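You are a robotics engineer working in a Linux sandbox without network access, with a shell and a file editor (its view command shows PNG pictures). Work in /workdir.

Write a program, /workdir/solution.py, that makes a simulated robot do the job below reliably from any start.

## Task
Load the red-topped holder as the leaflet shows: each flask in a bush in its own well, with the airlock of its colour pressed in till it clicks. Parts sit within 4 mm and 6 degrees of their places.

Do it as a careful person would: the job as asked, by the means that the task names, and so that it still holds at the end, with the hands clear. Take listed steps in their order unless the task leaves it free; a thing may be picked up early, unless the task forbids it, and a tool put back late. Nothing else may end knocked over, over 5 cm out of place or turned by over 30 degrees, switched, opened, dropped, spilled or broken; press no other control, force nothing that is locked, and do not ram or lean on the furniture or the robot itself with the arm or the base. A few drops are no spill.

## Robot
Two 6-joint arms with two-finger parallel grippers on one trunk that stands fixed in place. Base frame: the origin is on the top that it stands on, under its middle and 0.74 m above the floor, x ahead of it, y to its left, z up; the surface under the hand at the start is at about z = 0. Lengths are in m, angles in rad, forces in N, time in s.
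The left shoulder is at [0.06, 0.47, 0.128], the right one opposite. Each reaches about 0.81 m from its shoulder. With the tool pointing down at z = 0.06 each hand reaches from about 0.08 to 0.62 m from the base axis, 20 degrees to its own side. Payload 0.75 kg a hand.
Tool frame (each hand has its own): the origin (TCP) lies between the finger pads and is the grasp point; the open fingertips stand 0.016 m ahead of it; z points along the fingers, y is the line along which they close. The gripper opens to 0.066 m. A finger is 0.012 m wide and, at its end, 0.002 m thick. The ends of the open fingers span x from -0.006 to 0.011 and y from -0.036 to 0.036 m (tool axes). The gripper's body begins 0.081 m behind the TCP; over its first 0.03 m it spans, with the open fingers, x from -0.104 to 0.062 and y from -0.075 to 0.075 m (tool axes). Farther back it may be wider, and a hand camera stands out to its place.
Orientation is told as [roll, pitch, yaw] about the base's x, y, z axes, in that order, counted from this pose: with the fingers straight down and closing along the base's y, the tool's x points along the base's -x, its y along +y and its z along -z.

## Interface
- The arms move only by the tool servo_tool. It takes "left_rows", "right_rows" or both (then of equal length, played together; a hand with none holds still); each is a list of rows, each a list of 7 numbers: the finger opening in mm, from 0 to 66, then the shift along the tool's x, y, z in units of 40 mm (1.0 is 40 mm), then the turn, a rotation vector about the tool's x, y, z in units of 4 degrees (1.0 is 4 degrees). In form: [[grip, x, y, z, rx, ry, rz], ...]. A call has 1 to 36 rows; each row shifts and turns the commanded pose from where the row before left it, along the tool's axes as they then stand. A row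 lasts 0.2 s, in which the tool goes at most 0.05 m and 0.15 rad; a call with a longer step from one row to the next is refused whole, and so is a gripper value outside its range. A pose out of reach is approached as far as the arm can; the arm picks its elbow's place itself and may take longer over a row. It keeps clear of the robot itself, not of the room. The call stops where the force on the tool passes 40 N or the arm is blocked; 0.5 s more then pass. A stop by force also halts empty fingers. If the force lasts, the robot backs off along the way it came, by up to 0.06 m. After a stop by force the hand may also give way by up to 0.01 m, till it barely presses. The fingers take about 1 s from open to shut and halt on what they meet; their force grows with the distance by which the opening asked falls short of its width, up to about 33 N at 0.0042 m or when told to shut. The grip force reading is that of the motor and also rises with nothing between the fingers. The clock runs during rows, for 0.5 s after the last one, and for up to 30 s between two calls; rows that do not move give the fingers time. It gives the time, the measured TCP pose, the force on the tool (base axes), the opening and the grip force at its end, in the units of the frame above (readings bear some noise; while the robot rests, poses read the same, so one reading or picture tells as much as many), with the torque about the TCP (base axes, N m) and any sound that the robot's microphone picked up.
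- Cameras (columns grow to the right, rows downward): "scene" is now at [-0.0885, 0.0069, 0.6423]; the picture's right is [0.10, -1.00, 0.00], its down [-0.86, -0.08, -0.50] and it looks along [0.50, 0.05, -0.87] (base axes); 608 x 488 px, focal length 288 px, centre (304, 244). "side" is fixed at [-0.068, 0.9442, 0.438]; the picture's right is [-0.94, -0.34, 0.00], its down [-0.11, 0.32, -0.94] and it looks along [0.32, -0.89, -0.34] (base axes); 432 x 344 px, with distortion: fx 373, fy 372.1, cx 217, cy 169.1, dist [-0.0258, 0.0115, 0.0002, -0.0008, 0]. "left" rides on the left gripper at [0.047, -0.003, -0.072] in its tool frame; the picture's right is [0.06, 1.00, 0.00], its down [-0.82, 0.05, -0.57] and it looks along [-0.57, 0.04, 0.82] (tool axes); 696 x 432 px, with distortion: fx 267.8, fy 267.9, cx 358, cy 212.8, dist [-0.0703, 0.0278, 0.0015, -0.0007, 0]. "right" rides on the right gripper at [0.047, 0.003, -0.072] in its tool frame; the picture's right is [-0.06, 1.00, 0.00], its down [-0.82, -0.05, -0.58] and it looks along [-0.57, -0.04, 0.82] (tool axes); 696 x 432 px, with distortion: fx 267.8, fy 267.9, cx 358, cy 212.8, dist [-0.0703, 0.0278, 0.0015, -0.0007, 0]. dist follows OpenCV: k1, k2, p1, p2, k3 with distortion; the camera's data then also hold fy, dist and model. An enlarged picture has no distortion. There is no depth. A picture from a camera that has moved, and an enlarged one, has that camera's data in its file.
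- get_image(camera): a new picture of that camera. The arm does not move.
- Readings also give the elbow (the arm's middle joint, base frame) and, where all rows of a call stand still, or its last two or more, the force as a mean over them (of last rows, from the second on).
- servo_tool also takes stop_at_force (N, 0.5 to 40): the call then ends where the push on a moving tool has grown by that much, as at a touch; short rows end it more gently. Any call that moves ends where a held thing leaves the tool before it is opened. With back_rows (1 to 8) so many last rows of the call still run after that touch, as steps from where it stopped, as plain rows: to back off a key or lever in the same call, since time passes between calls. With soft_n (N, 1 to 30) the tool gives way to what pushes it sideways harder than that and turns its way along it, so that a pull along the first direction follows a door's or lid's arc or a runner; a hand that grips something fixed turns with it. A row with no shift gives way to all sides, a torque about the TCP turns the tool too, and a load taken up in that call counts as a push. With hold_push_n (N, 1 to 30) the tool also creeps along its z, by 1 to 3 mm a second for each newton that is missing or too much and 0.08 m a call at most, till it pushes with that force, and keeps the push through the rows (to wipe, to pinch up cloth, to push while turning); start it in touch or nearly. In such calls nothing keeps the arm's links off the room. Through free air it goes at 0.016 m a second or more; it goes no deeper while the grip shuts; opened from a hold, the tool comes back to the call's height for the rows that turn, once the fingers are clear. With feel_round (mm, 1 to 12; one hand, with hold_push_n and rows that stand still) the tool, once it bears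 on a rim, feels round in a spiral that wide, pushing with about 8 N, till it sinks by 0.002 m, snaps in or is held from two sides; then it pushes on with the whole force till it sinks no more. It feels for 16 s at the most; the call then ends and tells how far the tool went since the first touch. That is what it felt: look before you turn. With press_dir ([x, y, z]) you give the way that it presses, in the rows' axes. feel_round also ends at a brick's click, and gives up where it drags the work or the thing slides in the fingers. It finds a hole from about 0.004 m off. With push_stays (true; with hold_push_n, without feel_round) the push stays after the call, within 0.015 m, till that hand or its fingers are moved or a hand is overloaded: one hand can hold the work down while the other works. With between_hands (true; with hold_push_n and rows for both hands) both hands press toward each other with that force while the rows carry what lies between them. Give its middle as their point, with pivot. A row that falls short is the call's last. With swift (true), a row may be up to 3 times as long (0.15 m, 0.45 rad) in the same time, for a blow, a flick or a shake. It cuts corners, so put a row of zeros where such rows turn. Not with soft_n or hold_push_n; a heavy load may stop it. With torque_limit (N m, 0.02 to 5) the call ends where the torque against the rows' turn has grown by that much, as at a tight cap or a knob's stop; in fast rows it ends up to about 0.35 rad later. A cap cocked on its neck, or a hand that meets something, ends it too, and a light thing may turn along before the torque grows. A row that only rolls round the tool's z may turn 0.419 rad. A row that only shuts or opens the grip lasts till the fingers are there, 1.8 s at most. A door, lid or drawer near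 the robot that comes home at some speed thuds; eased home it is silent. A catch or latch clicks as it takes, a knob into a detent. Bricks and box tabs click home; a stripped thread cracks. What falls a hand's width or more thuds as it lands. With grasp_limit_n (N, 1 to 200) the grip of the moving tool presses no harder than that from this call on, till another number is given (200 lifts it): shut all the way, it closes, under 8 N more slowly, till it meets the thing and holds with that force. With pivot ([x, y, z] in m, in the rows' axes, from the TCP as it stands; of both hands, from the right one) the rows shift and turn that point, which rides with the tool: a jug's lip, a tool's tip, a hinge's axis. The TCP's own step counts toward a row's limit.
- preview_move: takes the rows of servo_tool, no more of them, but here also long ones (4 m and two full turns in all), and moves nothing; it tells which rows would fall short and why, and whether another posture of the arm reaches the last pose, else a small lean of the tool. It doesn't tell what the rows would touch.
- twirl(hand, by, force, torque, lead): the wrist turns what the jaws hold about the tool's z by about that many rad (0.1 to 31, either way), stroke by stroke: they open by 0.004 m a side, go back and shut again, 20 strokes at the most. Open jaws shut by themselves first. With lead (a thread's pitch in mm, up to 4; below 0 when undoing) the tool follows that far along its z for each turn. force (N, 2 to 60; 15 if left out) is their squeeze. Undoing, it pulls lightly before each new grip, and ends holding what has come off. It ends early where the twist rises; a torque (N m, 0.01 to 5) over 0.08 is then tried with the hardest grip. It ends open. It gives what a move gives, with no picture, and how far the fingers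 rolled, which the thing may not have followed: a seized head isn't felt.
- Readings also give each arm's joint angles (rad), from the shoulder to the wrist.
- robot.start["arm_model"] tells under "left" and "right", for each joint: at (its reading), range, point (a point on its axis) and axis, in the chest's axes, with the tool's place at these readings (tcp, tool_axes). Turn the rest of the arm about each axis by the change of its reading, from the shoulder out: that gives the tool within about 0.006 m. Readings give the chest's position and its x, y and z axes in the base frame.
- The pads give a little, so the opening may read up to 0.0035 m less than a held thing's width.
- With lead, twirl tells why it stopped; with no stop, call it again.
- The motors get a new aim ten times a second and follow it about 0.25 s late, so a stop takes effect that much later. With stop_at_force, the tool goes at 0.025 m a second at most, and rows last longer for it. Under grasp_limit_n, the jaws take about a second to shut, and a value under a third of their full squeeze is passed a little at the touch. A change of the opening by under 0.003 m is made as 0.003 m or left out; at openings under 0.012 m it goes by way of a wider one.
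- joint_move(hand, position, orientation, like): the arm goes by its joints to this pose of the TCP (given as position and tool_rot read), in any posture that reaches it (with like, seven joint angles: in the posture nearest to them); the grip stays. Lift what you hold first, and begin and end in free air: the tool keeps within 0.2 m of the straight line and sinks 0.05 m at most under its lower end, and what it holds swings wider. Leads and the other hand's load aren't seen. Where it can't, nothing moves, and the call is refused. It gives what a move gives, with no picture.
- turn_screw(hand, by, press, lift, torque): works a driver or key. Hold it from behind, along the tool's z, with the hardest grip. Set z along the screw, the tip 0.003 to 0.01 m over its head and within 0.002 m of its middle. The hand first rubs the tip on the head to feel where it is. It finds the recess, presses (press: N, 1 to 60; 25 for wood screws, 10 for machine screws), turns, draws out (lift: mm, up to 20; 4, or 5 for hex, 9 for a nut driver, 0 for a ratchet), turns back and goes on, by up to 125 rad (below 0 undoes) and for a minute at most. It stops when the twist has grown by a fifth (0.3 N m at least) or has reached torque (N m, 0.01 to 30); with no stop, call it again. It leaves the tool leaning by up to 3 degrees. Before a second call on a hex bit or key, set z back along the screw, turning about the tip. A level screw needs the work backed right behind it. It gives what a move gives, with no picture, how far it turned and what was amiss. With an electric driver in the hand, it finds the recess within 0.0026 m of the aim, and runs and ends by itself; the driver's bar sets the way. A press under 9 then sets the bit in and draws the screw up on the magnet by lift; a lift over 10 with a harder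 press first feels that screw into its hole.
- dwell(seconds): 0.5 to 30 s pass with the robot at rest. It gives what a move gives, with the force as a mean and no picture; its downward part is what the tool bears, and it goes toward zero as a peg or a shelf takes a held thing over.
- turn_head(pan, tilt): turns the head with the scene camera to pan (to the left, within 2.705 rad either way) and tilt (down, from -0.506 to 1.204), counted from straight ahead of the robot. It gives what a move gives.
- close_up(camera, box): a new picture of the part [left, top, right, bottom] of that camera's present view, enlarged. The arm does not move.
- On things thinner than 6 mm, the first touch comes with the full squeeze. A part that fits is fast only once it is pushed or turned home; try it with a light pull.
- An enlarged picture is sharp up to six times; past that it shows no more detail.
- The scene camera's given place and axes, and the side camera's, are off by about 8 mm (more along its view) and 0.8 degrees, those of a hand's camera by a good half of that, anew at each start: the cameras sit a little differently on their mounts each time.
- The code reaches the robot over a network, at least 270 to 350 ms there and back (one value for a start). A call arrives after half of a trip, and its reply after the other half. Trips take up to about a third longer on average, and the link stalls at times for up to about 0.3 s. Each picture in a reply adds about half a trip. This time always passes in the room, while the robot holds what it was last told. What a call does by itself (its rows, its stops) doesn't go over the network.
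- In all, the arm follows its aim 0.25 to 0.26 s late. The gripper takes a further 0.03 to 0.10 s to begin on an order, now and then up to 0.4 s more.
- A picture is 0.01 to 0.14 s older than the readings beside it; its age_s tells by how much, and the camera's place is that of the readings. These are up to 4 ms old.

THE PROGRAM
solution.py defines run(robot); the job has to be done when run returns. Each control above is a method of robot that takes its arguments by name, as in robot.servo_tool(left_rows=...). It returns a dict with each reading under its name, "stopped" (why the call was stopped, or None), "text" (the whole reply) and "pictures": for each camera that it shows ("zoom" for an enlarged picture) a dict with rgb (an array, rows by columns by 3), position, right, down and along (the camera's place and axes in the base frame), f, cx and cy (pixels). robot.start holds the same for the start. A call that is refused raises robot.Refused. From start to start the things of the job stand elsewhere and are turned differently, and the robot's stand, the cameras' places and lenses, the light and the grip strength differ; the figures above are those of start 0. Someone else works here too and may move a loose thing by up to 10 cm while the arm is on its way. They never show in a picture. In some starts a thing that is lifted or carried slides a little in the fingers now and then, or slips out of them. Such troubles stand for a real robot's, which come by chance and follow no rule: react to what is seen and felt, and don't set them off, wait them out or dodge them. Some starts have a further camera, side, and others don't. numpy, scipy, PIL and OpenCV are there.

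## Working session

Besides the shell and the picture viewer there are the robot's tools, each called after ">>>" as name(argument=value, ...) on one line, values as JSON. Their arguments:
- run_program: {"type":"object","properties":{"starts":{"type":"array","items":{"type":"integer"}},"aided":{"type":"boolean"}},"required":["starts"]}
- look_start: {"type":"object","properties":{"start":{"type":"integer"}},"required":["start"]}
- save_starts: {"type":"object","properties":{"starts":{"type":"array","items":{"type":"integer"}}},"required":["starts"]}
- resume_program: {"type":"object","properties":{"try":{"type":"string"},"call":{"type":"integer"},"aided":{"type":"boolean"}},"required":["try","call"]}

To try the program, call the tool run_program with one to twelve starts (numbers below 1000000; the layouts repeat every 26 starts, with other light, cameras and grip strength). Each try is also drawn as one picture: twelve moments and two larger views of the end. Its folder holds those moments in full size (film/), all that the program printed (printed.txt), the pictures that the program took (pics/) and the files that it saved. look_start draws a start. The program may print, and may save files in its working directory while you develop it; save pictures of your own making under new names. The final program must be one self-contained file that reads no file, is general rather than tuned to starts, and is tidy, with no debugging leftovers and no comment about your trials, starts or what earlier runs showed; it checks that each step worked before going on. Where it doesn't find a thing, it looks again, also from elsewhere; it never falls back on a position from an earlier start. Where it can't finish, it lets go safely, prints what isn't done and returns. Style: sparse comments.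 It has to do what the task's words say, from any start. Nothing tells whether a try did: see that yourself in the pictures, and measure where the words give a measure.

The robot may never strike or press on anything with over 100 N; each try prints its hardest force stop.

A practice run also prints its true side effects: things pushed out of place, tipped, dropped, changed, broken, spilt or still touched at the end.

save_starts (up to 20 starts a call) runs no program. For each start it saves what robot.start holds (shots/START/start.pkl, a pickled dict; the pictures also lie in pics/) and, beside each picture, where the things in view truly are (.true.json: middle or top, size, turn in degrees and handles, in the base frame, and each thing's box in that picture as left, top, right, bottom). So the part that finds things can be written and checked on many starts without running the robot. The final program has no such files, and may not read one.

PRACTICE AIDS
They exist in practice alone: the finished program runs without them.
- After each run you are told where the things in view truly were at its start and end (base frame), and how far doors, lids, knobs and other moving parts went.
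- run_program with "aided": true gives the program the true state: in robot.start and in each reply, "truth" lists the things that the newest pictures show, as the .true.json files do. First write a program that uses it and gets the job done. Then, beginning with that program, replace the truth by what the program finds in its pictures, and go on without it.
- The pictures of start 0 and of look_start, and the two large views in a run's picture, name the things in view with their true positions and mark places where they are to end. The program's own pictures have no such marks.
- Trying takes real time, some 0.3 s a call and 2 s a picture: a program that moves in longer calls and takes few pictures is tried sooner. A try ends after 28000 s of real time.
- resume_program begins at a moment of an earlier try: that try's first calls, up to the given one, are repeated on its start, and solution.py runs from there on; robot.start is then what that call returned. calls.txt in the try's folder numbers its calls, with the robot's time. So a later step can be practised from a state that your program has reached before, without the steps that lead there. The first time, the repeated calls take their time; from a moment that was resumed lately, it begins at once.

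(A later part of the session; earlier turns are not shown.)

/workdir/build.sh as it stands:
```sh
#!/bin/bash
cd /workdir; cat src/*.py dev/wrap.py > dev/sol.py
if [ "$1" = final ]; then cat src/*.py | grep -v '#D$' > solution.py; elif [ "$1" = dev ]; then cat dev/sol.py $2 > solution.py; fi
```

```bash
cd /workdir; cat src/70_job.py
```

```text
# ---------------------------------------------------------------- the job

class Job:
    def __init__(self, robot):
        self.link, self.scene = Link(robot), Scene()
        self.arms = [Arm(self.link, side) for side in SHOULDER]
        self.wells, self.clicked, self.setbacks = None, set(), []
        self.head_error, self.eye = np.eye(4), None

    # Getting about

    def travel(self, arm, goal, margin=0.0):
        path, gap = route(self.scene, arm, goal, margin if len(arm.sightings) > 1 else 30 * MM)
        fastest = 28 if arm.load and arm.load.kind is FLASK else 42
        arm.follow(arm.paced(path, np.clip(8 * MM + 0.9 * gap[1:], 10 * MM, fastest * MM)))

    def park(self, arm):
        for _ in range(3):
            if norm(arm.read[:3, 3] - arm.rest[:3, 3]) < 0.06:
                break
            with suppress(Retry):
                self.travel(arm, arm.pose(arm_angles(arm.side, arm.rest)))
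                break
            with suppress(Retry):
                arm.glide(arm.tool @ shift(-40 * MM * Z), free=False)
        if arm.command is not arm.rest:
            arm.reset()

    # Looking

    def overview(self, pan=0.0):
        view = self.link.overview(pan)
        view.T = view.T @ self.head_error
        view.things = self.scene.known
        refine([(view, body) for body in FOOT_PLATES + [self.scene.holder]],
               {view: (view.T, spreads(2, 2, 0.3, 0.3))}, (9, 5, 3, 2))
        return view

    def first_look(self):
        for pan in (0.0, 0.3, -0.3, 0.6, -0.6):
            view = self.link.overview(pan)
            told = view.T
            if self.scene.find_fixtures(view):
                self.head_error, self.eye = inv(told) @ view.T, view.foot
                self.scene.update(view)
                self.scene.read_leaflet(view)
                return
        raise GiveUp('the holder or its leaflet is not in sight')

    def look_around(self, satisfied):
        """Looks from elsewhere, with the head and then with the hands, till nothing more is wanted."""
        def study(view):
            self.scene.search(view)
            self.scene.read_leaflet(view)

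        for pan in (0.45, -0.45):
            if not satisfied():
                study(self.overview(pan))
        for arm in self.arms:
            inward = -np.sign(arm.shoulder[1])
            for swing, reach in ((-0.35, 0.25), (0.35, 0.22), (1.1, 0.22), (1.25, 0.4), (0.8, 0.42), (0.2, 0.42)):
                if satisfied():
                    break
                with suppress(Retry):
                    self.travel(arm, shift(arm.shoulder * [1, 1, 0]) @ turn('z', inward * swing)
                                @ shift([reach, 0, 0.27]) @ turn('y', 0.15) @ DOWN, 20 * MM)
                    view = arm.look()
                    refine([(view, body) for body in self.scene.blocks + self.scene.known + [self.scene.leaflet]],
                           {view: (view.T, spreads(3, 3, 0.3, 0.3))}, (8, 5, 3, 2))
                    study(view)
            self.park(arm)

    def calibrate(self, arm):
        """Fits the arm's errors to what its camera shows of the holder from widely different postures."""
        scene, holder = self.scene, self.scene.holder
        arm.find_fingers()
        bearing = np.arctan2(*(holder.foot - arm.shoulder)[1::-1])
        swing, reach, height, heading, tilt = grid(np.linspace(-0.6, 0.6, 5), np.linspace(0.22, 0.62, 6), [0.2, 0.24, 0.29],
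                                                   np.linspace(-1.2, 1.2, 5), [0, 0.25, 0.5]).T
        poses = (shift(arm.shoulder * [1, 1, 0]) @ turn('z', bearing + swing) @ shift(np.c_[reach, 0 * reach, height])
                 @ turn('z', heading) @ turn('y', -tilt) @ DOWN)
        rim = holder.contour(self.eye).point[::5]
        share = arm.eye.shows(apply(inv(poses), rim).reshape(-1, 3)).reshape(len(poses), -1).mean(1)
        share *= reachable(arm.angles(poses), -1) * (room(scene, arm, poses, 30 * MM) > 20 * MM)
        poses = poses[share > 0.6 * share.max()]
        postures = arm.angles(poses) * [2, 1.5, 1, 1, 1, 0.6]
        novelty = np.full(len(poses), np.inf)
        k = np.argmax(share[share > 0.6 * share.max()] + 5 * poses[:, 2, 3] - 0.1 * np.abs(postures[:, 5]))
        for _ in range(12):
            with suppress(Retry):
                self.travel(arm, poses[k])
                if arm.eye.quality < 0.7 and not arm.sightings:
                    arm.find_fingers()
                self.sight_holder(arm)
            if len(arm.sightings) == 6:
                break
            novelty = np.minimum(novelty, norm(postures - postures[k], axis=1))
            k = novelty.argmax()
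        trace('errors', arm.error / MM)  #D
        self.park(arm)
        if len(arm.sightings) < 3:
            raise GiveUp(f'the {arm.side} hand cannot make out the holder')

    def sight_holder(self, arm):
        view, holder = arm.look(), self.scene.holder
        view.things = self.scene.known
        told, trials = view.T, []
        for roll in (0, -4, 4, -8, 8) if len(arm.sightings) < 2 else (0,):
            view.T = told @ turn('z', roll * DEG)
            register(view, [holder], 40 if arm.sightings else 76, spreads(12, 12, 3, 2))
            trials.append((agreement(view, holder), view.T))
        quality, view.T = best_of(trials)
        if quality > 0.6:
            information = refine([(view, holder)], {view: (view.T, spreads(20, 20, 5, 5))})
            arm.learn(view.T, information)
        trace('sight', quality, unrigid(inv(told) @ view.T) / MM, 'left', unrigid(inv(arm.tool @ arm.eye.T) @ view.T) / MM)  #D

    def spot(self, arm, part):
        """The part as the hand's camera sees it from close by."""
        view = arm.look()
        view.things = [thing for thing in self.scene.blocks + self.scene.known if thing is not part]
        sight, toppled, trials = unit(part.middle - view.foot), lean(part.T) > 10 * DEG, []
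        tilt = 2 * (toppled or part.kind is FLASK)
        for depth in (0, -8 * MM, 8 * MM):
            found = part.at(shift(depth * sight) @ part.T)
            nudge(view, found, 26)
            refine([(view, found)], {found: (shift(found.handle), spreads(8, 5, 5 * toppled, 5 * toppled))}, (7, 5, 3))
            refine([(view, found)], {found: (shift(found.handle), spreads(8, 5, tilt, tilt))}, (3, 2, 2))
            trials.append((agreement(view, found), found))
        quality, found = best_of(trials)
        trace('spot', part, quality, (found.handle - part.handle) / MM, lean(found.T) / DEG, truly(found))  #D
        if quality < 0.45 or norm(found.handle - part.handle) > 18 * MM:
            self.scene.refute(part)
            self.scene.search(view)
            raise Retry(f'the {part} is not where it was seen')
        return found

    def check_load(self, arm, view):
        """Measures how the part sits between the fingers."""
        if not arm.loaded:
            raise Retry(f'the {arm.load} has left the fingers')
        view.things, pads, trials = [], arm.tool @ shift(PAD), []
        for swing in (None, 0, *np.outer([4, 8, 13, 19, 26, 35, 45, 56, 68, 80, 92], [-1, 1]).ravel()):
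            found = arm.load.at(pads @ turn('y', (swing or 0) * DEG) @ inv(pads) @ arm.held.T)
            if trials:
                nudge(view, found, 30)
            for turns, reaches in (((0.3, 0.1, 0.3), (9, 6, 4) if trials else (4, 3)), ((1, 3, 1), (3, 2, 2))):
                refine([(view, found)], {found: (pads, np.r_[6 * MM, 2 * MM, 6 * MM, np.radians(turns)])}, reaches)
            surprise = min(norm(found.axis - arm.held.axis) / DEG / 50, 0.07)
            trials.append((agreement(view, found) - surprise, found))
            quality, found = best_of(trials)
            if quality > (0.85 if len(trials) < 6 else 0.72):
                break
        trace('load', found, quality, unrigid(inv(pads) @ found.T @ inv(arm.held.T) @ pads) / MM, truly(found))  #D
        if quality > 0.35:
            arm.load = found.at(inv(arm.tool) @ found.T)

    def aim(self, arm, goal, target, drift):
        """Where the goal lies for this arm, by its camera: gives the shift from the goal as the scene has it."""
        view, holder = arm.look(), self.scene.holder
        self.check_load(arm, view)
        told, view.T = view.T, shift(-drift) @ view.T
        view.things = self.scene.known + [holder, arm.load.at(shift(-drift) @ arm.held.T)]
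        near = [part for part in self.scene.known if norm((part.foot - goal[:3, 3])[:2]) < 0.13]
        anchor = next((body for body in (target, holder) if len(view.outline(body)[1]) > 45), None)
        if anchor is None:
            return drift
        doubt = spreads(4, 4, 0.15, 0.15)
        register(view, [anchor], 24, doubt)
        refine([(view, body) for body in [holder] + near], {view: (view.T, doubt)}, (4, 3, 2))
        if anchor is not holder:
            view.things.remove(anchor)
            anchor = Part(FLASK, anchor.colour, anchor.T, FLASK_NECK)
            refine([(view, anchor)], {view: (shift(view.foot), spreads(2, 0.2, 0))}, (4, 3, 2))
        measured = apply(told @ inv(view.T), goal[:3, 3]) - goal[:3, 3]
        trace('aim', anchor is holder, agreement(view, anchor), agreement(view, holder), view.outline(target)[3], measured / MM)  #D
        return measured if agreement(view, anchor) > 0.4 and norm(measured) < 15 * MM else drift

    def vantage(self, arm, hover, target):
        """A pose at or near the hovering one from which the hand's camera sees the target past its load."""
        back = unit(np.cross(hover[:3, 1], -Z))
        offsets = grid([0, 25, 50, 80], [0, -35, 35], [0, 25]) * MM @ np.array([back, np.cross(Z, back), Z])
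        poses = shift(offsets) @ hover
        usable = reachable(arm.angles(poses)) & (room(self.scene, arm, poses) > 12 * MM)
        view = copy(arm.eye)
        view.open = ~view.region(gripper_pieces(arm.load.kind.width)[:6], 3)
        merit = np.full(len(poses), -np.inf)
        for k in np.flatnonzero(usable | ~offsets.any(1)):
            view.T, view.things = poses[k] @ arm.eye.T, self.scene.known + [arm.load.at(poses[k] @ arm.load.T)]
            merit[k] = min(len(view.outline(target)[1]), 60) - 0.4 * norm(offsets[k]) / MM
        trace('vantage', offsets[merit.argmax()] / MM, merit.max(), merit[0])  #D
        return poses[merit.argmax()]

    # Handling

    def pick(self, arm, part, grasp):
        arm.opening = jaws(part.kind)
        self.travel(arm, arm.backed(part.T @ grasp, STANDOFF))
        found = self.spot(arm, part)
        pose = found.T @ grasp
        arm.glide(pose @ shift(-28 * MM * Z))
        arm.settle(pose @ shift(-28 * MM * Z), PAD, (1.4 if part.kind is BUSH else 2.2) * MM)
        arm.glide(pose, 12 * MM, free=False)
        trace('at grasp', (arm.tool - pose)[:3, 3] / MM, arm.sense('ft_force'))  #D
        if norm((arm.tool - pose)[:3, 3]) > 7 * MM:
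            raise Retry(f'the fingers did not get round the {part}')
        arm.settle(pose, PAD, 1.8 * MM)
        before = arm.tool
        arm.grip(0)
        trace('gripped', arm.sense('gripper_width') / MM)  #D
        if not arm.holds(part.kind):
            raise Retry(f'the fingers missed the {part}')
        seat = inv(before) @ found.T
        centring = shift(-apply(inv(before), found.handle)[1] * Y)
        arm.load = Part(part.kind, part.colour, centring @ seat, HELD_BUSH if part.kind is BUSH else None)
        height = max(lift_height(self.scene, part, part.T), (part.kind.hold + 15) * MM - part.handle[2])
        part.T = None
        arm.glide(shift(height * Z) @ arm.tool, 14 * MM)
        self.check_load(arm, arm.look())

    def facing(self, arm, part, goal):
        """The cost of leaving the held part at the goal, and the goal turned the best way for that."""
        cost, q = awkwardness(self.scene, arm, part, goal, HEADINGS @ inv(arm.load.T))
        cost += 0.15 * ((q - arm.q)[:, 3:] ** 2).sum(1)
        return cost.min(), goal @ HEADINGS[cost.argmin()]

    def release(self, arm):
        arm.grip(jaws(arm.load.kind) if arm.load else max(arm.opening, 50))
        arm.load = None
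        arm.glide(arm.backed(arm.tool, 45 * MM), 16 * MM, free=False)

    def put_down(self, arm, part, spot):
        cost, goal = self.facing(arm, part, spot)
        if cost >= HOPELESS:
            raise Retry(f'the {part} cannot be set down there as it is held')
        self.travel(arm, shift(25 * MM * Z) @ goal @ inv(arm.load.T))
        self.check_load(arm, arm.look())
        for height in (6, 0, -3, -6, -9):
            arm.glide(shift(height * MM * Z) @ goal @ inv(arm.load.T), 8 * MM, free=height > 0)
            trace('down', height, arm.held.foot / MM, arm.sense('ft_force'))  #D
            if height <= 0 and arm.held.foot[2] - goal[2, 3] > (height + 2.5) * MM:
                break
        arm.follow([arm.q], free=False)
        part.T = shift((arm.held.foot - spot[:3, 3]) * [1, 1, 0]) @ spot
        self.release(arm)

    def insert(self, arm, part, goal):
        kind, holder = part.kind, self.scene.holder
        target = self.find(FLASK, part.colour) if kind is AIRLOCK else holder
        cost, goal = self.facing(arm, part, goal)
        if cost >= HOPELESS:
            raise Retry(f'the {part} cannot go in as it is held')
        depth, drift = kind.entry - kind.seat, np.zeros(3)

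        def over(height):
            return shift(drift + height * MM * Z) @ goal @ inv(arm.load.T)

        def offset():
            return (arm.held.foot - goal[:3, 3] - drift) / MM

        lookout = self.vantage(arm, over(depth + HOVER), target)
        self.travel(arm, lookout)
        mouth = shift(depth * MM * Z) @ goal
        if norm((lookout - over(depth + HOVER))[:3, 3]) > MM:
            drift = self.aim(arm, mouth, target, drift)
            self.travel(arm, over(depth + HOVER))
            self.check_load(arm, arm.look())
        else:
            drift = self.aim(arm, mouth, target, drift)
        self.link.sounds = ''
        for attempt, miss in enumerate(np.array([0 * X, 0 * X, 0 * X, X, -X, Y, -Y, 2 * X, -2 * X]) * 2 * MM):
            aside = shift(unit(np.cross(arm.tool[:3, 1], Z)) * miss[0] + arm.tool[:3, 1] * miss[1])
            arm.glide(aside @ over(depth + 5), 8 * MM, free=not attempt)
            if attempt:
                self.check_load(arm, arm.look())
            arm.settle(aside @ over(depth + 5), arm.load.foot, 1.3 * MM)
            trace('over', offset(), arm.sense('ft_force'))  #D
            arm.glide(aside @ over(depth - 8), 5 * MM, free=False)
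            trace('in', offset(), arm.sense('ft_force'))  #D
            if offset()[2] < depth - 4 and (kind is not AIRLOCK or self.press(arm, over, offset)):
                break
        else:
            raise Retry(f'the {part} does not go in')
        if kind is AIRLOCK:
            self.clicked.add(part)
        else:
            arm.glide(aside @ over(4 if kind is BUSH else -1), 12 * MM, free=False)
            trace('home', offset(), arm.sense('ft_force'))  #D
            if offset()[2] > 14:
                raise Retry(f'the {part} sticks halfway')
        arm.way = np.zeros(6)
        arm.follow([arm.q], free=False)
        part.T = shift(goal[:3, 3])
        self.release(arm)

    def press(self, arm, over, offset):
        """Presses the held airlock ever harder; tells whether it has gone home."""
        for push in (8, 12, 16, 20, 24, 28):
            height = offset()[2]
            arm.follow([arm.angles(over(height - np.clip(height, 0, 4)))], push, free=False)
            trace('press', push, offset(), lean(arm.held.T) / DEG, arm.sense('ft_force'))  #D
            if any(sound in self.link.sounds for sound in ('snap', 'click')):
                return True
            if arm.sense('ft_force')[2] > 32:
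                break
        arm.follow([arm.q], free=False)
        self.check_load(arm, arm.look())
        print(f'No click was heard from the {arm.load}, which stands {offset()[2]:.0f} mm over its seat.')
        return offset()[2] < 1

    def recover(self, arm, part):
        """After a mishap: sets down what the hand still holds, upright if it can, and frees the hand."""
        for lift in (True, False, False):
            if not arm.loaded:
                break
            with suppress(Retry):
                if lift:
                    arm.glide(shift(lift_height(self.scene, part, arm.held.T) * Z) @ arm.tool, 10 * MM, free=False)
                self.check_load(arm, arm.look())
                held = arm.held
                upright = Planner(self.scene, self.arms, self.eye, self.setbacks).free_spots(part)
                as_held = [spot @ shift(-np.r_[held.middle[:2], held.lowest]) @ held.T for spot in upright]
                for spots in (upright, lying_on(upright, held), as_held):
                    costs = [self.facing(arm, part, spot)[0] for spot in spots]
                    if min(costs, default=HOPELESS) < HOPELESS:
                        return self.put_down(arm, part, spots[np.argmin(costs)])
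        with suppress(Retry):
            for _ in range(60):
                if arm.loaded and arm.held.lowest > 0 and arm.sense('ft_force')[2] < 8:
                    arm.glide(shift(-5 * MM * Z) @ arm.tool, free=False)
        with suppress(Retry):
            self.release(arm)

    # Deciding

    def find(self, kind, colour):
        return next(part for part in self.scene.parts if part.kind is kind and part.colour == colour)

    def goal(self, kind, colour):
        if kind is AIRLOCK and self.seated(FLASK, colour):
            return shift(self.find(FLASK, colour).top * [1, 1, 0] + kind.seat * MM * Z)
        return shift(self.scene.holder.well(self.wells[colour]) + kind.seat * MM * Z)

    def seated(self, kind, colour):
        """The part that sits as it should in that colour's well, if there is one."""
        return next((part for part in self.scene.known if part.kind is kind and part.colour in (colour, None)
                     and norm(part.foot - self.goal(kind, colour)[:3, 3]) < 5 * MM and lean(part.T) < 6 * DEG
                     and (kind is not AIRLOCK or part in self.clicked)), None)

    def undone(self):
        return [(kind, colour) for kind in (BUSH, FLASK, AIRLOCK) for colour in self.wells if not self.seated(kind, colour)]

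    def loose(self):
        done = [self.seated(kind, colour) for kind in (BUSH, FLASK, AIRLOCK) for colour in self.wells]
        return [part for part in self.scene.known if part not in done]

    def wanted(self):
        """The loose parts that the leaflet's present step can use, and each colour's goal."""
        kind = self.undone()[0][0]
        colours = [colour for other, colour in self.undone() if other is kind][:1 if kind is FLASK else None]
        return ([part for part in self.loose() if part.kind is kind and part.colour in (None, *colours)],
                {colour: self.goal(kind, colour) for colour in colours})

    def next_move(self):
        """The next carry: a part to its place, to a stopover, or out of the way."""
        planner, loose = Planner(self.scene, self.arms, self.eye, self.setbacks), self.loose()

        def first_hopeful(plans):
            return next((plan for plan in plans if plan.cost < HOPELESS), None)

        parts, goals = self.wanted()
        if not parts:
            return None
        spaces = np.vstack([apply(goal, parts[0].skin()) for goal in goals.values()])
        urgent = first_hopeful(planner.stopover(part) for part in loose if self.scene.level(part) == PLATE_HEIGHT
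                               or part not in parts and part.distance(spaces).min() < 14 * MM and self.scene.level(part))
        if urgent:
            return urgent
        plans = [[planner.direct(part, part.T, goal) if part.colour in (None, colour) else None
                  for colour, goal in goals.items()] for part in parts]
        pairs = linear_sum_assignment([[min(plan.cost, 20) if plan else HOPELESS for plan in row] for row in plans])
        ranked = sorted((plans[i][j] for i, j in zip(*pairs)),
                        key=lambda plan: (max(plan.pick_cost, 5), -norm(plan.goal[:3, 3] - plan.arm.shoulder)))
        for plan in ranked:
            if plan.cost > 7:
                plan = min(plan, planner.stopover(plan.part, [plan.goal]), key=lambda option: option.cost)
            if plan.cost < HOPELESS:
                return plan
        crowded = np.array([point for plan in ranked for point in (plan.part.handle, plan.goal[:3, 3])])
        gaps = {part: part.distance(crowded).min() for part in loose if part not in parts}
        return (first_hopeful(planner.turnabout(part) for part in parts if lean(part.T) > 45 * DEG)
                or first_hopeful(planner.stopover(part, spots=planner.free_spots(part, crowded))
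                                 for part in sorted(gaps, key=gaps.get) if gaps[part] < 0.1)
                or first_hopeful(planner.stopover(part, ways=[BY_RIM]) for part in parts if part.kind is AIRLOCK))

    def carry(self, plan):
        arm, part = plan.arm, plan.part
        trace('=== carry', part, arm.side, part.foot / MM, '->', plan.goal[:3, 3] / MM, 'cost', plan.cost, plan.pick_cost, 'tilt', np.arctan2(-plan.grasp[2, 0], -plan.grasp[2, 2]), arm.angles(part.T @ plan.grasp) / DEG)  #D
        try:
            self.pick(arm, part, plan.grasp)
            (self.insert if is_seat(part, plan.goal) else self.put_down)(arm, part, plan.goal)
            self.setbacks = [failed for failed in self.setbacks if failed.part is not part]
        except Retry as mishap:
            print(f'Trying again: {mishap}.')
            self.setbacks.append(plan)
            self.recover(arm, part)
        self.park(arm)

    def work(self):
        scene = self.scene
        for arm in self.arms:
            arm.reset()
        self.first_look()
        for arm in self.arms:
            self.calibrate(arm)
        self.look_around(lambda: scene.instructions() and not scene.missing)
        self.wells = scene.instructions()
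        if not self.wells:
            raise GiveUp('the leaflet cannot be read')
        print('The leaflet says: ' + ', '.join(f'{colour} in {WELL_NAMES[k]}' for colour, k in self.wells.items()) + '.')
        dead_ends = 0
        for _ in range(45):
            unseen = len(scene.missing)
            scene.update(self.overview())
            self.look_around(lambda: len(scene.missing) <= unseen)
            if not self.undone():
                return
            plan = self.next_move()
            if plan:
                self.carry(plan)
                continue
            dead_ends += 1
            if dead_ends > 3:
                raise GiveUp('the next part is not in sight or cannot be reached')
            for part in self.wanted()[0]:
                scene.refute(part)
            self.look_around(lambda: not scene.missing)
        raise GiveUp('too many tries have failed')


def run(robot):
    job = Job(robot)
    try:
        job.work()
        print('The holder is loaded.')
    except (GiveUp, Retry) as reason:
        for arm in job.arms if job.scene.leaflet else ():
            with suppress(Retry):
                job.park(arm)
        left = [f'{kind.name} for {colour}' for kind, colour in job.undone()] if job.wells else ['everything']
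        print(f'Stopped, as {reason}. Not done: {", ".join(left)}.')
```

```bash
cd /workdir; cat src/50_arm.py src/60_plan.py
```

```text
# ---------------------------------------------------------------- the robot

class Link:
    """The connection to the robot, with its latest readings and what it has heard."""

    def __init__(self, robot):
        self.robot, self.reading, self.sounds = robot, dict(robot.start), ''

    def call(self, name, **arguments):
        try:
            reply = getattr(self.robot, name)(**arguments)
        except self.robot.Refused as refusal:
            raise Retry(f'{name} was refused: {refusal}') from None
        self.reading.update(reply)
        self.sounds += str(reply.get('heard') or '')
        return reply

    def overview(self, pan):
        """The scene camera's picture, three times enlarged, pieced together from close-ups."""
        if norm(np.subtract(self.reading['head pan, tilt'], (pan, 0.95))) > 0.03:
            self.call('turn_head', pan=pan, tilt=0.95)
        whole = self.robot.start['pictures']['scene']
        height, width = whole['rgb'].shape[:2]
        mosaic = dict(rgb=np.zeros((3 * height, 3 * width, 3), np.uint8), **{k: 3 * whole[k] for k in ('f', 'cx', 'cy')})
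        w, h = width // 3 + 4, height // 3 + 3
        for left, top in product((0, (width - w) // 2, width - w), (height // 5, height // 5 + h - 4)):
            tile = self.call('close_up', camera='scene', box=[left, top, left + w, top + h])['pictures']['zoom']
            k = mosaic['f'] / tile['f']
            warp = np.c_[k * np.eye(2), [mosaic[c] - 0.5 - k * (tile[c] - 0.5) for c in ('cx', 'cy')]]
            cv2.warpAffine(tile['rgb'], warp, (3 * width, 3 * height), mosaic['rgb'], cv2.INTER_CUBIC,
                           cv2.BORDER_TRANSPARENT)
        view = View(mosaic, camera_pose(tile))
        view.open[:3 * (height // 5 + 3)] = view.open[3 * (top + h - 3):] = False
        return view


class Arm:
    """One arm. Joint angles are those of the readings; poses are true ones, by the fitted errors."""
    error_spread = np.r_[0.03, 0.03, 0.03, 0.06, 0.04, 0.05, spreads(3, 2, 0.2, 0.2), spreads(1.5, 1.5, 0.5, 0.5)]

    def __init__(self, link, side):
        self.link, self.side, self.shoulder = link, side, SHOULDER[side]
        self.rest = shift([0.26, 1.05 * self.shoulder[1], 0.32]) @ DOWN
        self.error, self.sightings = np.zeros(18), []
        self.opening, self.load, self.eye = WIDE_OPEN, None, None
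        self.command = self.read
        self.way, self.sag, self.stick = np.zeros((3, 6))

    def sense(self, name):
        return np.array(self.link.reading[f'{self.side}_{name}'])

    @property
    def read(self):
        return rigid(np.r_[self.sense('position'), Rotation.from_euler('xyz', self.sense('tool_rot')).as_rotvec()]) @ DOWN

    @property
    def q(self):
        return arm_angles(self.side, self.read)

    @property
    def tool(self):
        return self.pose(self.q)

    @property
    def held(self):
        return self.load.at(self.tool @ self.load.T)

    @property
    def stand(self):
        return shift(self.shoulder) @ rigid(self.error[6:12]) @ shift(-self.shoulder)

    def pose(self, q):
        return self.stand @ arm_frames(self.side, q + self.error[:6])[2] @ rigid(self.error[12:])

    def angles(self, T):
        return arm_angles(self.side, inv(self.stand) @ T @ inv(rigid(self.error[12:]))) - self.error[:6]

    def skin(self, T, opening):
        """Surface points of the fingers, the palm, the forearm and the upper arm at these tool poses."""
        q, pieces = self.angles(T) + self.error[:6], gripper_pieces(opening)
        upper_arm = shift(self.shoulder) @ turn('z', q[..., 0]) @ turn('y', q[..., 1])
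        return [apply(T, np.vstack(pieces[:6])), apply(T, np.vstack(pieces[6:])),
                apply(self.stand @ arm_frames(self.side, q)[0], FOREARM_SKIN), apply(self.stand @ upper_arm, UPPER_ARM_SKIN)]

    # Seeing

    def picture(self):
        return self.link.call('get_image', camera=self.side)['pictures'][self.side]

    def find_fingers(self):
        """Finds how the camera sits on the hand, from the open fingertips."""
        picture = self.picture()
        eye = View(picture, inv(self.read) @ camera_pose(picture))
        register(eye, FINGERTIPS, 64, spreads(6, 6, 0.1, 0.5))
        eye.quality = min(agreement(eye, tip) for tip in FINGERTIPS)
        eye.open = ~eye.region(gripper_pieces(WIDE_OPEN)[:6], 3)
        trace('fingers', self.side, eye.quality, eye.foot / MM)  #D
        if self.eye is None or eye.quality > self.eye.quality:
            self.eye = eye

    def look(self):
        view = View(self.picture(), self.tool @ self.eye.T)
        fingers = gripper_pieces(self.sense('gripper_width') / MM)[:6]
        view.open = ~view.region([apply(self.tool, piece) for piece in fingers], 3)
        return view

    def learn(self, camera, information):
        """Refits the arm's errors with one more measured pose of its camera."""
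        doubt = inv(information / 4 + np.diag(spreads(30, 30, 8, 8) ** -2)) + np.diag(spreads(0.5, 0.5, 0.1, 0.1) ** 2)
        self.sightings.append((self.q, inv(camera), np.linalg.cholesky(inv(doubt)).T))
        q, seen, weight = map(np.array, zip(*self.sightings))

        def misfit(x):
            self.error = x * self.error_spread
            return np.r_[(weight @ unrigid(seen @ self.pose(q) @ self.eye.T)[..., None]).ravel(), x]

        misfit(least_squares(misfit, self.error / self.error_spread, loss='soft_l1', f_scale=3).x)

    # Moving

    def friction(self, q):
        return (np.array([2.4, 11, 6, 2, 5.2, 2.3]) + [0, 1.35, 0, 0, 0, 0] * np.abs(torques(self.side, q, 0)[0])) / 1000

    def lead(self, q, push):
        """How far the command has to lie from q to outweigh friction and load, and to push down."""
        weight, pushing = torques(self.side, q, push - (self.load.kind.weight if self.load else 0))
        droop = np.array([0, 3.3, 2, 0, 0, 0]) / 1000 * weight
        return self.sag - droop + self.way * (self.friction(q) + self.stick) + pushing / STIFFNESS

    def play(self, poses):
        """Commands these poses row by row."""
        rows = []
        for T in poses:
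            step = unrigid(inv(self.command) @ T)
            count = int(max(norm(step[:3]) / 0.049, norm(step[3:]) / 0.148)) + 1
            stages = rigid(np.outer(np.arange(count + 1) / count, step))
            rows += list(unrigid(inv(stages[:-1]) @ stages[1:]) / np.repeat([40 * MM, 4 * DEG], 3))
            self.command = T
        for batch in np.array_split(np.c_[np.full(len(rows), self.opening), rows], -(-len(rows) // 36)):
            reply = self.link.call('servo_tool', **{f'{self.side}_rows': batch.tolist()})
            if reply['stopped'] or 'out of reach' in reply['text']:
                self.way = self.way * (not reply['stopped'])
                self.command = arm_frames(self.side, self.q + self.lead(self.q, 0))[2]
                if reply['stopped'] or norm((self.command - poses[-1])[:3, 3]) > 10 * MM:
                    raise Retry(reply['stopped'] or f'the {self.side} arm fell short')
                return

    def follow(self, path, push=0.0, free=True):
        """Goes through these joint angles; in free air it learns from where it comes to rest."""
        start = anchor = self.q
        commands = []
        for q in path:
            dragged = np.clip(anchor, q - 0.0007, q + 0.0007)
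            self.way, anchor = np.where(dragged != anchor, np.sign(dragged - anchor), self.way), dragged
            commands.append(q + self.lead(q, push))
        self.play(arm_frames(self.side, np.array(commands + commands[-1:]))[2])
        moved(self, path, push, free, start)  #D
        if free:
            short = np.clip(path[-1] - self.q, -0.012, 0.012)
            self.sag = np.clip(self.sag + 0.3 * short, -0.03, 0.03)
            self.stick = np.clip(self.stick + 0.12 * self.way * short, -0.3 * self.friction(path[-1]), 0.012)

    def paced(self, path, stride):
        """The path cut into rows no longer than the stride, easing in and out."""
        steps = unrigid(inv(self.pose(path[:-1])) @ self.pose(path[1:]))
        length = np.maximum(norm(steps[:, :3], axis=1), norm(steps[:, 3:], axis=1) / 3) + 1e-9
        gone = np.cumsum(length) - length / 2
        stride = np.minimum(stride, np.minimum(8 * MM + 0.8 * gone, 4 * MM + 0.6 * (length.sum() - gone)))
        clock = np.r_[0, np.cumsum(length / stride)]
        ticks = np.linspace(0, clock[-1], int(clock[-1]) + 2)[1:]
        return np.stack([np.interp(ticks, clock, joint) for joint in path.T], 1)

    def glide(self, T, stride=20 * MM, free=True):
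        """Goes straight to the pose T."""
        path = self.angles(self.tool @ rigid(np.outer(np.linspace(0, 1, 30), unrigid(inv(self.tool) @ T))))
        if not reachable(path[-1], 1):
            raise Retry(f'the {self.side} arm does not reach that far')
        self.follow(self.paced(path, stride), free=free)

    def backed(self, T, distance):
        """The pose T drawn back along the fingers by that distance, or as far as the arm reaches."""
        poses = T @ shift(np.outer(np.linspace(-distance, 0, 13), Z))
        return poses[reachable(self.angles(poses), 0.6).argmax()]

    def settle(self, T, point, tolerance):
        """Nudges the joints till that point of the tool frame is where T puts it."""
        for _ in range(3):
            if norm((apply(self.tool, point) - apply(T, point)) * [1, 1, 0.4]) < tolerance:
                return
            self.follow([self.angles(T)])

    def grip(self, opening):
        self.opening = opening
        self.link.call('servo_tool', **{f'{self.side}_rows': [[opening, 0, 0, 0, 0, 0, 0]] * 2})

    def holds(self, kind):
        return self.opening == 0 and abs(self.sense('gripper_width') / MM - kind.width) < 6

    @property
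    def loaded(self):
        return self.load is not None and self.holds(self.load.kind)

    def reset(self):
        """Goes to the resting pose by the joints, after which the commanded pose is known exactly."""
        self.link.call('joint_move', hand=self.side, position=self.rest[:3, 3].tolist(), orientation=[0, 0, 0])
        self.command, self.way, self.sag = self.rest, np.zeros(6), self.sag / 2


# ---------------------------------------------------------------- planning

TILTS = np.array([-0.9, -0.7, -0.35, 0.0, 0.15, 0.3, 0.42, 0.52, 0.62, 0.75, 0.9])
HEADINGS = turn('z', np.arange(0, 360, 12) * DEG)
STANDOFF = 60 * MM
HOPELESS = 1000.0
HOVER = 20

# Ways to hold a part: so many mm over the usual place, and so many degrees round from its top end.
BY_TOP, BY_RIM = (0, 0), (12, 0)
OTHER_WAYS = {'bush': [(-4, 90), (-4, -90), (-44, 180)], 'flask': [(0, 90), (0, -90)],
              'airlock': [(0, 90), (0, -90), (-29, 90), (-29, -90)]}

Plan = namedtuple('Plan', 'cost pick_cost arm part grasp goal')


def grasps(kind, way):
    """Tool poses in a part's frame, by tilt and heading."""
    tilts = turn('y', -TILTS - way[1] * DEG)[:, None]
    return HEADINGS @ shift((kind.hold + way[0]) * MM * Z) @ tilts @ DOWN @ shift(-PAD)


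def is_seat(part, T):
    return abs(T[2, 3] / MM - part.kind.seat) < 0.01


def lying_on(spots, part):
    """Poses of the part on its side, on the nearest of these spots."""
    flat = shift(part.kind.width / 2 * MM * Z) @ turn('y', 90 * DEG) @ shift(-part.height / 2 * Z)
    nearest = sorted(spots, key=lambda spot: norm(spot[:3, 3] - part.foot))[:4]
    return [spot @ heading @ flat for spot in nearest for heading in HEADINGS[::5]]


def jaws(kind):
    return min(kind.width + 20, WIDE_OPEN)


def excess(value, limit, scale):
    return (np.maximum(value - limit, 0) / scale) ** 2


def room(scene, arm, poses, margin=0.0):
    """The room round the arm and its load at each of these tool poses."""
    skins = arm.skin(poses, arm.opening or arm.sense('gripper_width') / MM)
    gaps = [scene.clearance(skin) - spare * MM for skin, spare in zip(skins, (0, 4, 10, 12))]
    if arm.load:
        gaps.append(scene.clearance(apply(poses @ arm.load.T, arm.load.skin())))
    return np.min(gaps, 0) - margin


def lift_height(scene, part, T):
    """How far a part at the pose T has to rise to come clear of what is round its foot."""
    if is_seat(part, T):
        return (part.kind.entry + HOVER) * MM - T[2, 3]
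    heights = np.arange(20, 85, 5) * MM
    low_things = [thing for thing in scene.blocks + scene.known
                  if thing is not part and thing.foot[2] + thing.height < 0.065]
    skin = apply(shift(np.outer(heights, Z)) @ T, part.skin())
    gap = np.min([thing.distance(skin).min(1) for thing in low_things], 0)
    return heights[np.argmax(np.minimum(gap, 12 * MM))]


def awkwardness(scene, arm, part, T, holds):
    """What it costs to take or leave the part at the pose T with each of these grasps, and the joint angles."""
    poses = (T @ holds).reshape(-1, 4, 4)
    stations = np.stack([poses, poses @ shift(-STANDOFF / 2 * Z), poses @ shift(-STANDOFF * Z),
                         shift(lift_height(scene, part, T) * Z) @ poses])
    q = arm.angles(stations)
    cost = (excess(-q[..., 2].min(0), -0.95, 0.3) + excess(q[..., 2].max(0), 2.6, 0.2)
            + (q[0, :, 3] / 0.7) ** 2 + (q[0, :, 5] / 1.8) ** 2)
    able = reachable(q[[0, 1, 3]], 0.5 * bool(arm.load)).all(0)
    cost[~able] = HOPELESS
    if able.any():
        stations[0] = shift((12 if part.kind is BUSH and is_seat(part, T) else 3) * MM * Z) @ poses
        skins = arm.skin(stations[:3, able].reshape(-1, 4, 4), jaws(part.kind))
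        for skin, (least, ample) in zip(skins, np.array([(1, 13), (5, 25), (10, 40), (12, 40)]) * MM):
            gap = scene.clearance(skin, [part]).reshape(3, -1).min(0)
            cost[able] += excess(-gap, -ample, (ample - least) / 3) + HOPELESS * (gap < least)
    return cost.reshape(holds.shape[:-2]), q[0].reshape(holds.shape[:-2] + (6,))


class Planner:
    """Chooses arms, grasps and stopovers for the scene as it now stands."""

    def __init__(self, scene, arms, eye, setbacks):
        self.scene, self.arms, self.eye, self.setbacks, self.tables = scene, arms, eye, setbacks, {}

    def table(self, arm, part, T, way):
        key = arm, part, T.tobytes(), way
        if key not in self.tables:
            self.tables[key] = awkwardness(self.scene, arm, part, T, grasps(part.kind, way))
        return self.tables[key]

    def reluctance(self, arm, part, way):
        """A toll on grasps like those that have failed, once a part has given trouble twice."""
        failed = [plan for plan in self.setbacks if plan.part is part]
        toll = np.zeros((len(TILTS), len(HEADINGS)))
        for plan in failed:
            if plan.arm is arm and len(failed) > 1:
                toll += 1 + 2 * (norm(grasps(part.kind, way) - plan.grasp, axis=(2, 3)) < 0.4)
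        return toll

    def direct(self, part, source, goal, way=BY_TOP):
        """The best way for one arm to carry the part from the source to the goal."""
        tilting = ((TILTS - 0.25) / 0.4) ** 2
        if is_seat(part, goal):
            tilting += HOPELESS * ((TILTS < 0) | (TILTS > 0.7)) + excess(TILTS, 0.35, 0.15)
        plans = []
        for arm in self.arms:
            (take, q0), (leave, q1) = self.table(arm, part, source, way), self.table(arm, part, goal, way)
            take = take + self.reluctance(arm, part, way) * (source is part.T)
            twist = 0.15 * ((q0[:, :, None, 3:] - q1[:, None, :, 3:]) ** 2).sum(-1)
            cost = tilting[:, None, None] + take[:, :, None] + leave[:, None] + twist
            best = np.unravel_index(cost.argmin(), cost.shape)[:2]
            plans.append(Plan(cost.min(), take[best], arm, part, grasps(part.kind, way)[best], goal))
        return min(plans, key=lambda plan: plan.cost)

    def free_spots(self, part, shunned=()):
        """Roomy places on the table that the scene camera can see, spread over both arms' reach."""
        spots = grid(np.arange(0.1, 0.5, 0.02), np.arange(-0.5, 0.51, 0.02), [0])
        gap = np.full(len(spots), 0.1)
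        for thing in self.scene.obstacles:
            if thing is not part:
                gap = np.minimum(gap, thing.distance(spots + 15 * MM * Z))
                if thing in self.scene.known:
                    gap[thing.hides(spots + 20 * MM * Z, self.eye) | thing.hides(spots + 60 * MM * Z, self.eye)] = 0
        for point in shunned:
            gap[norm((spots - point)[:, :2], axis=1) < 0.15] = 0
        chosen_spots = []
        for k in np.argsort(0.15 * np.abs(spots[:, 1]) + 0.1 * np.abs(spots[:, 0] - 0.2) - gap):
            if gap[k] > 45 * MM and all(norm(spots[k] - other) > 0.09 for other in chosen_spots):
                chosen_spots.append(spots[k])
        return [shift(spot) for spot in chosen_spots[:14]]

    def stopover(self, part, goals=(), spots=None, ways=(BY_TOP,)):
        """The best way to a free spot from which the part can go on to one of the goals."""
        plans = [Plan(2 * HOPELESS, HOPELESS, None, part, None, None)]
        for spot, way in product(spots or self.free_spots(part), ways):
            first = self.direct(part, part.T, spot, way)
            onward = min((self.direct(part, spot, goal).cost for goal in goals), default=0)
            plans.append(first._replace(cost=first.cost + onward + norm(spot[:3, 3] - part.foot) + 4))
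        return min(plans, key=lambda plan: plan.cost)

    def turnabout(self, part):
        """The best way to lay a toppled part so that it can then be taken by its top end."""
        spots = self.free_spots(part)
        return self.stopover(part, spots, lying_on(spots, part), OTHER_WAYS[part.kind.name])


def route(scene, arm, goal, margin=0.0):
    """Joint angles from here to the goal pose, raised and drawn in where things are in the way, with the room left."""
    start, end = arm.q, arm.angles(goal)
    if not reachable(end, 1):
        raise Retry(f'the {arm.side} arm does not reach that far')
    spine = arm.pose(np.linspace(start, end, int(np.max(np.abs(end - start) * [26, 22, 16, 8, 10, 6])) + 2))
    inward = unit((arm.shoulder - spine[:, :3, 3]) * [1, 1, 0])
    nodes = grid(np.arange(len(spine)), np.arange(12), np.arange(-3, 8))
    poses = shift(20 * MM * (nodes[:, 1:2] * Z + nodes[:, 2:] * inward[nodes[:, 0]])) @ spine[nodes[:, 0]]
    q = arm.angles(poses)
    usable = reachable(q) | ~nodes[:, 1:].any(1)
    nodes, poses, q = nodes[usable], poses[usable], q[usable]
    gap = room(scene, arm, poses, margin)
    first, last = np.flatnonzero(~nodes[:, 1:].any(1))[[0, -1]]
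    toll = 1 + excess(-gap, -30 * MM, 7 * MM) + excess(-gap, -8 * MM, 0.5 * MM)
    a, b = cKDTree(nodes).query_pairs(1.8, output_type='ndarray').T
    lengths = norm(nodes[a] - nodes[b], axis=1) * (toll[a] + toll[b])
    _, toward = dijkstra(csr_matrix((lengths, (a, b)), (len(nodes),) * 2), False, last, True)
    chain = [first]
    while chain[-1] != last:
        chain.append(toward[chain[-1]])
    trace('route', len(chain), nodes[chain, 1:].max(0), np.array([gap[first], gap[chain].min(), gap[last]]) / MM) if gap[chain].min() < 8 * MM else 0  #D
    if gap[last] < -4 * MM or gap[chain].min() < min(4 * MM, gap[first], gap[last]) - 2 * MM:
        raise Retry(f'there is no free way for the {arm.side} arm')
    fine = np.repeat(chain[:1] + chain + chain[-1:], 6)
    return (gaussian_filter1d(q[fine], 3.5, axis=0, mode='nearest', truncate=3),
            minimum_filter1d(gap[fine], 19, mode='nearest'))
```

```bash
cd /workdir/dev; cat x_drop.py wrap.py; echo ------; cat d5.py sb.py d6.py d8.py; echo -----; cat replay.py ed.py; ls ../runs | tail -20
```

```text
def main(robot,real=main):
    rng=np.random.default_rng(int(abs(sum(robot.start['left_position'])+robot.start['pictures']['scene']['f'])*1e5))
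    plain=Job.insert;todo={'bush':[int(rng.integers(4))],'flask':[int(rng.integers(4))],'airlock':[0,3]};count={k:0 for k in todo}
    def insert(J,arm,part,goal):
        n=part.kind.name;count[n]+=1
        if count[n]-1 not in todo[n]:return plain(J,arm,part,goal)
        spots=Planner(J.scene,J.arms,J.eye,[]).free_spots(part)
        for _ in range(300):
            p=part.at(spots[rng.integers(len(spots))]@turn('z',rng.uniform(0,6.28))@turn('y',{'bush':62,'flask':40,'airlock':30}[n]*DEG)@shift(-part.height/2*Z))
            T=shift(-p.lowest*Z)@p.T
            if J.facing(arm,part,T)[0]<15:break
        trace('#### DROP',part,T[:3,3]/MM,T[:3,2])
        J.put_down(arm,part,T);part.T=None
    Job.insert=insert
    real(robot)

import pickle,time,traceback
np.set_printoptions(precision=1,suppress=True,linewidth=220)
LOG=[];MOVES=[];STATE={}
def trace(*a):
    print('[%d %.0f]'%(len(LOG)-1,STATE.get('t',0)),*['%.2f'%x if isinstance(x,(float,np.floating)) else x for x in a])
def moved(arm,path,push,free,start):
    MOVES.append(dict(n=len(LOG)-1,side=arm.side,path=np.array(path),start=start,q=arm.q,cmd=arm_angles(arm.side,arm.command),way=arm.way,sag=arm.sag,stick=arm.stick,push=push,free=free,load=arm.load.kind.name if arm.load else None,err=(arm.tool-arm.pose(path[-1]))[:3,3],F=arm.sense('ft_force')))
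def truly(part):
    c=[t for t in STATE.get('truth') or [] if part.kind.name in t['name'] and (part.colour or '') in t['name'].split()+['']]
    if not c or part.T is None:return ''
    t=min(c,key=lambda t:norm(t['centre']-part.middle));return 'TRUE-off %s tilt %s'%((part.middle-t['centre'])/MM,t['tilt'])
class Spy:
    def __init__(s,r):
        s.r=r;s.start=r.start;s.Refused=r.Refused;s.note('start',{},r.start)
    def note(s,name,k,r):
        STATE.update({a:r[a] for a in('t','truth') if r.get(a) is not None})
        if r.get('stopped') or r.get('heard'):trace('   !!',name,r.get('stopped'),r.get('heard'))
        LOG.append((name,k,dict(r,text='',pictures={c:{a:b for a,b in p.items() if a!='rgb'} for c,p in (r.get('pictures') or {}).items()})))
    def __getattr__(s,name):
        def f(**k):
            try:r=getattr(s.r,name)(**k)
            except s.Refused as e:LOG.append((name,k,str(e)));raise
            s.note(name,k,r);return r
        return f
main=globals().get('run')
def run(robot):
    t0=time.process_time();w0=time.time()
    try:main(Spy(robot))
    except Exception:traceback.print_exc(file=__import__('sys').stdout)
    finally:
        pickle.dump((LOG,MOVES),open('log.pkl','wb'));trace('cpu',time.process_time()-t0,'wall',time.time()-w0);print('.'*2500)
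------
# collect all search() situations (view, scene state, truth) from runs, using each run's own solution
import sys,glob,pickle,io,contextlib,importlib.util,types,os,copy
import numpy as np,cv2
sys.path.insert(0,'/workdir/dev')
import replay as RP
for run in sys.argv[1:]:
    spec=importlib.util.spec_from_file_location('old',f'/workdir/runs/{run}/solution.py');old=importlib.util.module_from_spec(spec);spec.loader.exec_module(old)
    out=[];orig=old.Scene.search
    def search(S,v):
        if S.missing:
            out.append(dict(run=run,n=len(old.LOG)-1,rgb=np.clip(v.rgb+.5,0,255).astype(np.uint8),T=v.T,f=v.f,centre=v.centre,dist=v.dist,open=v.open,holder=S.holder.T,leaflet=S.leaflet.T,racks=[(r.height>.025,r.T) for r in S.racks],parts=[(p.kind.name,p.colour,p.T) for p in S.parts],truth=old.STATE.get('truth')))
        orig(S,v)
    old.Scene.search=search
    R=RP.Replay(run,int(os.environ.get("UPTO",700)));J=R.job=old.Job(old.Spy(R))
    with contextlib.redirect_stdout(io.StringIO()):
        try:J.work()
        except (RP.End,old.GiveUp) as e:pass
    print(run,R.i,[(o['n'],o['rgb'].shape[0]>500) for o in out],flush=True)
    os.makedirs('/workdir/tmp/searches',exist_ok=True)
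    for o in out:pickle.dump(o,open(f'/workdir/tmp/searches/{run}_{o["n"]:03d}.pkl','wb'))
from lab import *
def load(f):
    o=pickle.load(open(f,'rb'));v=View(dict(rgb=o['rgb'],f=o['f'][0],fy=o['f'][1],cx=o['centre'][0]+.5,cy=o['centre'][1]+.5,dist=o['dist']),o['T']);v.open=o['open']
    S=Scene();S.holder=HOLDER.at(o['holder']);S.leaflet=Leaflet(o['leaflet']);S.racks=[RACKS[0 if b else 1].at(T) for b,T in o['racks']]
    for p,x in zip(S.parts,o['parts']):p.T=x[2]
    sol.STATE['truth']=o['truth'];return v,S,o
def err(p):
    c=[t for t in sol.STATE['truth'] if p.kind.name in t['name'] and (p.colour or '') in t['name'].split()+['']]
    if not c:return 999,0
    t=min(c,key=lambda t:norm(t['centre']-p.middle));return norm(p.middle-t['centre'])/MM,t['tilt']
from sb import *
sol.trace=lambda *a:0
ims=[]
for n in sys.argv[1:]:
    v,S,o=load(f'/workdir/tmp/searches/{n}.pkl');M=S.missing;S.search(v)
    for p in M:
        if p.T is not None and (lean(p.T)>.2 or err(p)[0]>6):
            v.things=S.blocks+[x for x in S.known if x is not p];print(n,p,err(p),agreement(v,p),len(v.outline(p)[1]),v.outline(p)[3]);ims.append(crop(v,[p],p.middle,80,2))
while len(ims)%4:ims.append(ims[0]*0)
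cv2.imwrite('/workdir/tmp/v.png',np.vstack([np.hstack(ims[i:i+4]) for i in range(0,len(ims),4)]))
from sb import *
sol.trace=lambda *a:0
F=sorted(glob.glob('/workdir/tmp/searches/*.pkl'))[int(sys.argv[1])::2]
for f in F:
    v,S,o=load(f);M=S.missing;S.search(v)
    bad=[(str(p),'missing' if p.T is None else (round(err(p)[0]),round(lean(p.T)/DEG))) for p in M if p.T is None or err(p)[0]>6]
    if bad:print(f[22:-4],o['rgb'].shape[0]>500,bad,flush=True)
-----
from lab import *
class End(BaseException):pass
class Replay:
    class Refused(Exception):pass
    def __init__(s,run,upto=None,fake=False):
        s.dir=glob.glob(f'/workdir/runs/{run}')[0];s.log=pickle.load(open(s.dir+'/log.pkl','rb'))[0][:upto];s.fake=fake
        F=sorted((f for f in glob.glob(s.dir+'/pics/*.png') if '/000_' not in f),key=lambda f:int(f.split('/')[-1].split('_')[0]));s.files={}
        for i,(n,k,r) in enumerate(s.log):
            for c in ([] if isinstance(r,str) else r['pictures']):
                if i==0:s.files[i,c]=s.dir+f'/pics/000_{c}.png'
                elif F:s.files[i,c]=F.pop(0);assert c in s.files[i,c]
        s.i=0;s.start=s.get(0);s.last=dict(s.start)
    def get(s,i):
        r=s.log[i][2]
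        if isinstance(r,str):raise s.Refused(r)
        return dict(r,pictures={c:dict(p,rgb=cv2.imread(s.files[i,c])[:,:,::-1].copy()) for c,p in r['pictures'].items()})
    def __getattr__(s,name):
        def f(**k):
            s.i+=1
            if s.i<len(s.log) and s.log[s.i][0]==name:r=s.get(s.i);s.last.update(r);return r
            if not s.fake:raise End(s.i,name)
            s.log=[]
            if name=='close_up':raise End()
            for a in s.job.arms:s.last[a.side+'_position']=a.command[:3,3];s.last[a.side+'_tool_rot']=Rotation.from_matrix((a.command@DOWN)[:3,:3]).as_euler('xyz');s.last[a.side+'_gripper_width']=(a.opening or s.w)*MM
            return dict(s.last,pictures=s.start['pictures'])
        return f
def replay(run,upto=None,fake=False):
    LOG.clear();R=Replay(run,upto,fake);J=R.job=Job(Spy(R));J.R=R
    try:J.work()
    except (End,GiveUp) as e:print('END',e)
    return J
if __name__=='__main__':replay(sys.argv[1])
import glob
def sub(f,*pairs):
    f=glob.glob('/workdir/src/%s*'%f)[0];s=open(f).read()
    for a,b in pairs:
        assert a in s,a
        s=s.replace(a,b)
    open(f,'w').write(s)
013_start38
013_start7
015_start11
015_start12
015_start15
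015_start19
015_start2
015_start21
015_start24
015_start25
015_start47
015_start6
015_start64
015_start9
016_start12
016_start18
016_start21
016_start23
016_start3
016_start7
```

```bash
cd /workdir; ./build.sh final; wc -l solution.py; grep -c 'x_drop\|DROP\|trace(' solution.py; cp -r src src_016; cat dev/lab.py; grep -h "DROP" runs/016_*/printed.txt | grep bush
```

```text
1740 solution.py
0
import sys,glob,json,pickle,time
sys.path.insert(0,'/workdir/dev')
from off import loadpic,truth,mont
from sol import *
import sol
np.set_printoptions(precision=2,suppress=True,linewidth=200)
KIND={'bush':BUSH,'flask':FLASK,'airlock':AIRLOCK}
def tpart(t):
    w=t['name'].split();p=Part(KIND[w[-1]],None if w[-1]=='bush' else w[0]);p.T=shift(np.array(t['centre'][:2]+[t['foot_top_z'][0]]));p.t=t;return p
def stitch(base,tiles,k=3):
    rgb=cv2.resize(base['rgb'],None,fx=k,fy=k,interpolation=cv2.INTER_CUBIC);d=dict(base,f=base['f']*k,cx=base['cx']*k,cy=base['cy']*k,rgb=rgb)
    for t in tiles:
        s=d['f']/t['f'];A=np.array([[s,0,d['cx']-.5-s*(t['cx']-.5)],[0,s,d['cy']-.5-s*(t['cy']-.5)]])
        cv2.warpAffine(t['rgb'],A,rgb.shape[1::-1],rgb,cv2.INTER_CUBIC,cv2.BORDER_TRANSPARENT)
    return d
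def canvas(v,k=1,g=.75): return np.ascontiguousarray(cv2.resize((255*np.clip(v.rgb/255,0,1)**g).astype(np.uint8)[:,:,::-1],None,fx=k,fy=k,interpolation=cv2.INTER_CUBIC))
def draw(im,v,b,k=1):
    e=find_edges(v,b,2)
    for u,o,w in zip(e.pixel,e.offset,e.weight):
        cv2.circle(im,tuple(np.rint(((u+.5)*k-.5)*4).astype(int).tolist()),4 if k>1 else 3,(0,255,0) if abs(o)<1.2 and w>.5 else (255,0,255),-1,cv2.LINE_AA,2)
def crop(v,bs,p,half=75,k=2):
    im=canvas(v,k)
    for b in bs:draw(im,v,b,k)
    return cv2.getRectSubPix(im,(int(2*half*k),int(2*half*k)),tuple((v.project(p)*k).tolist()))
def mosaics():
    for s,run in ((1,'004'),(4,'007'),(12,'007'),(22,'007')):
        D=f'/workdir/runs/{run}_start{s}/pics/'
        yield s,stitch(loadpic(sorted(glob.glob(D+'*scene.png'))[-1]),[loadpic(f) for f in sorted(glob.glob(D+'*zoom.png'))[:6]]+([loadpic('/workdir/runs/003_start1/pics/001_zoom.png')] if s==1 else []))
[135 237] #### DROP bush [ 315.  -238.5   24. ] [ 0.2 -0.9  0.5]
[108 190] #### DROP bush [156.6 274.6  24. ] [-0.7 -0.6  0.5]
[76 167] #### DROP bush [482.3  22.   24. ] [-0.1 -0.9  0.5]
[100 178] #### DROP bush [93.3 79.  24. ] [0.3 0.8 0.5]
[122 228] #### DROP bush [376.1 478.3  24. ] [0.2 0.9 0.5]
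[99 181] #### DROP bush [122.1 239.1  24. ] [-0.9  0.   0.5]
```

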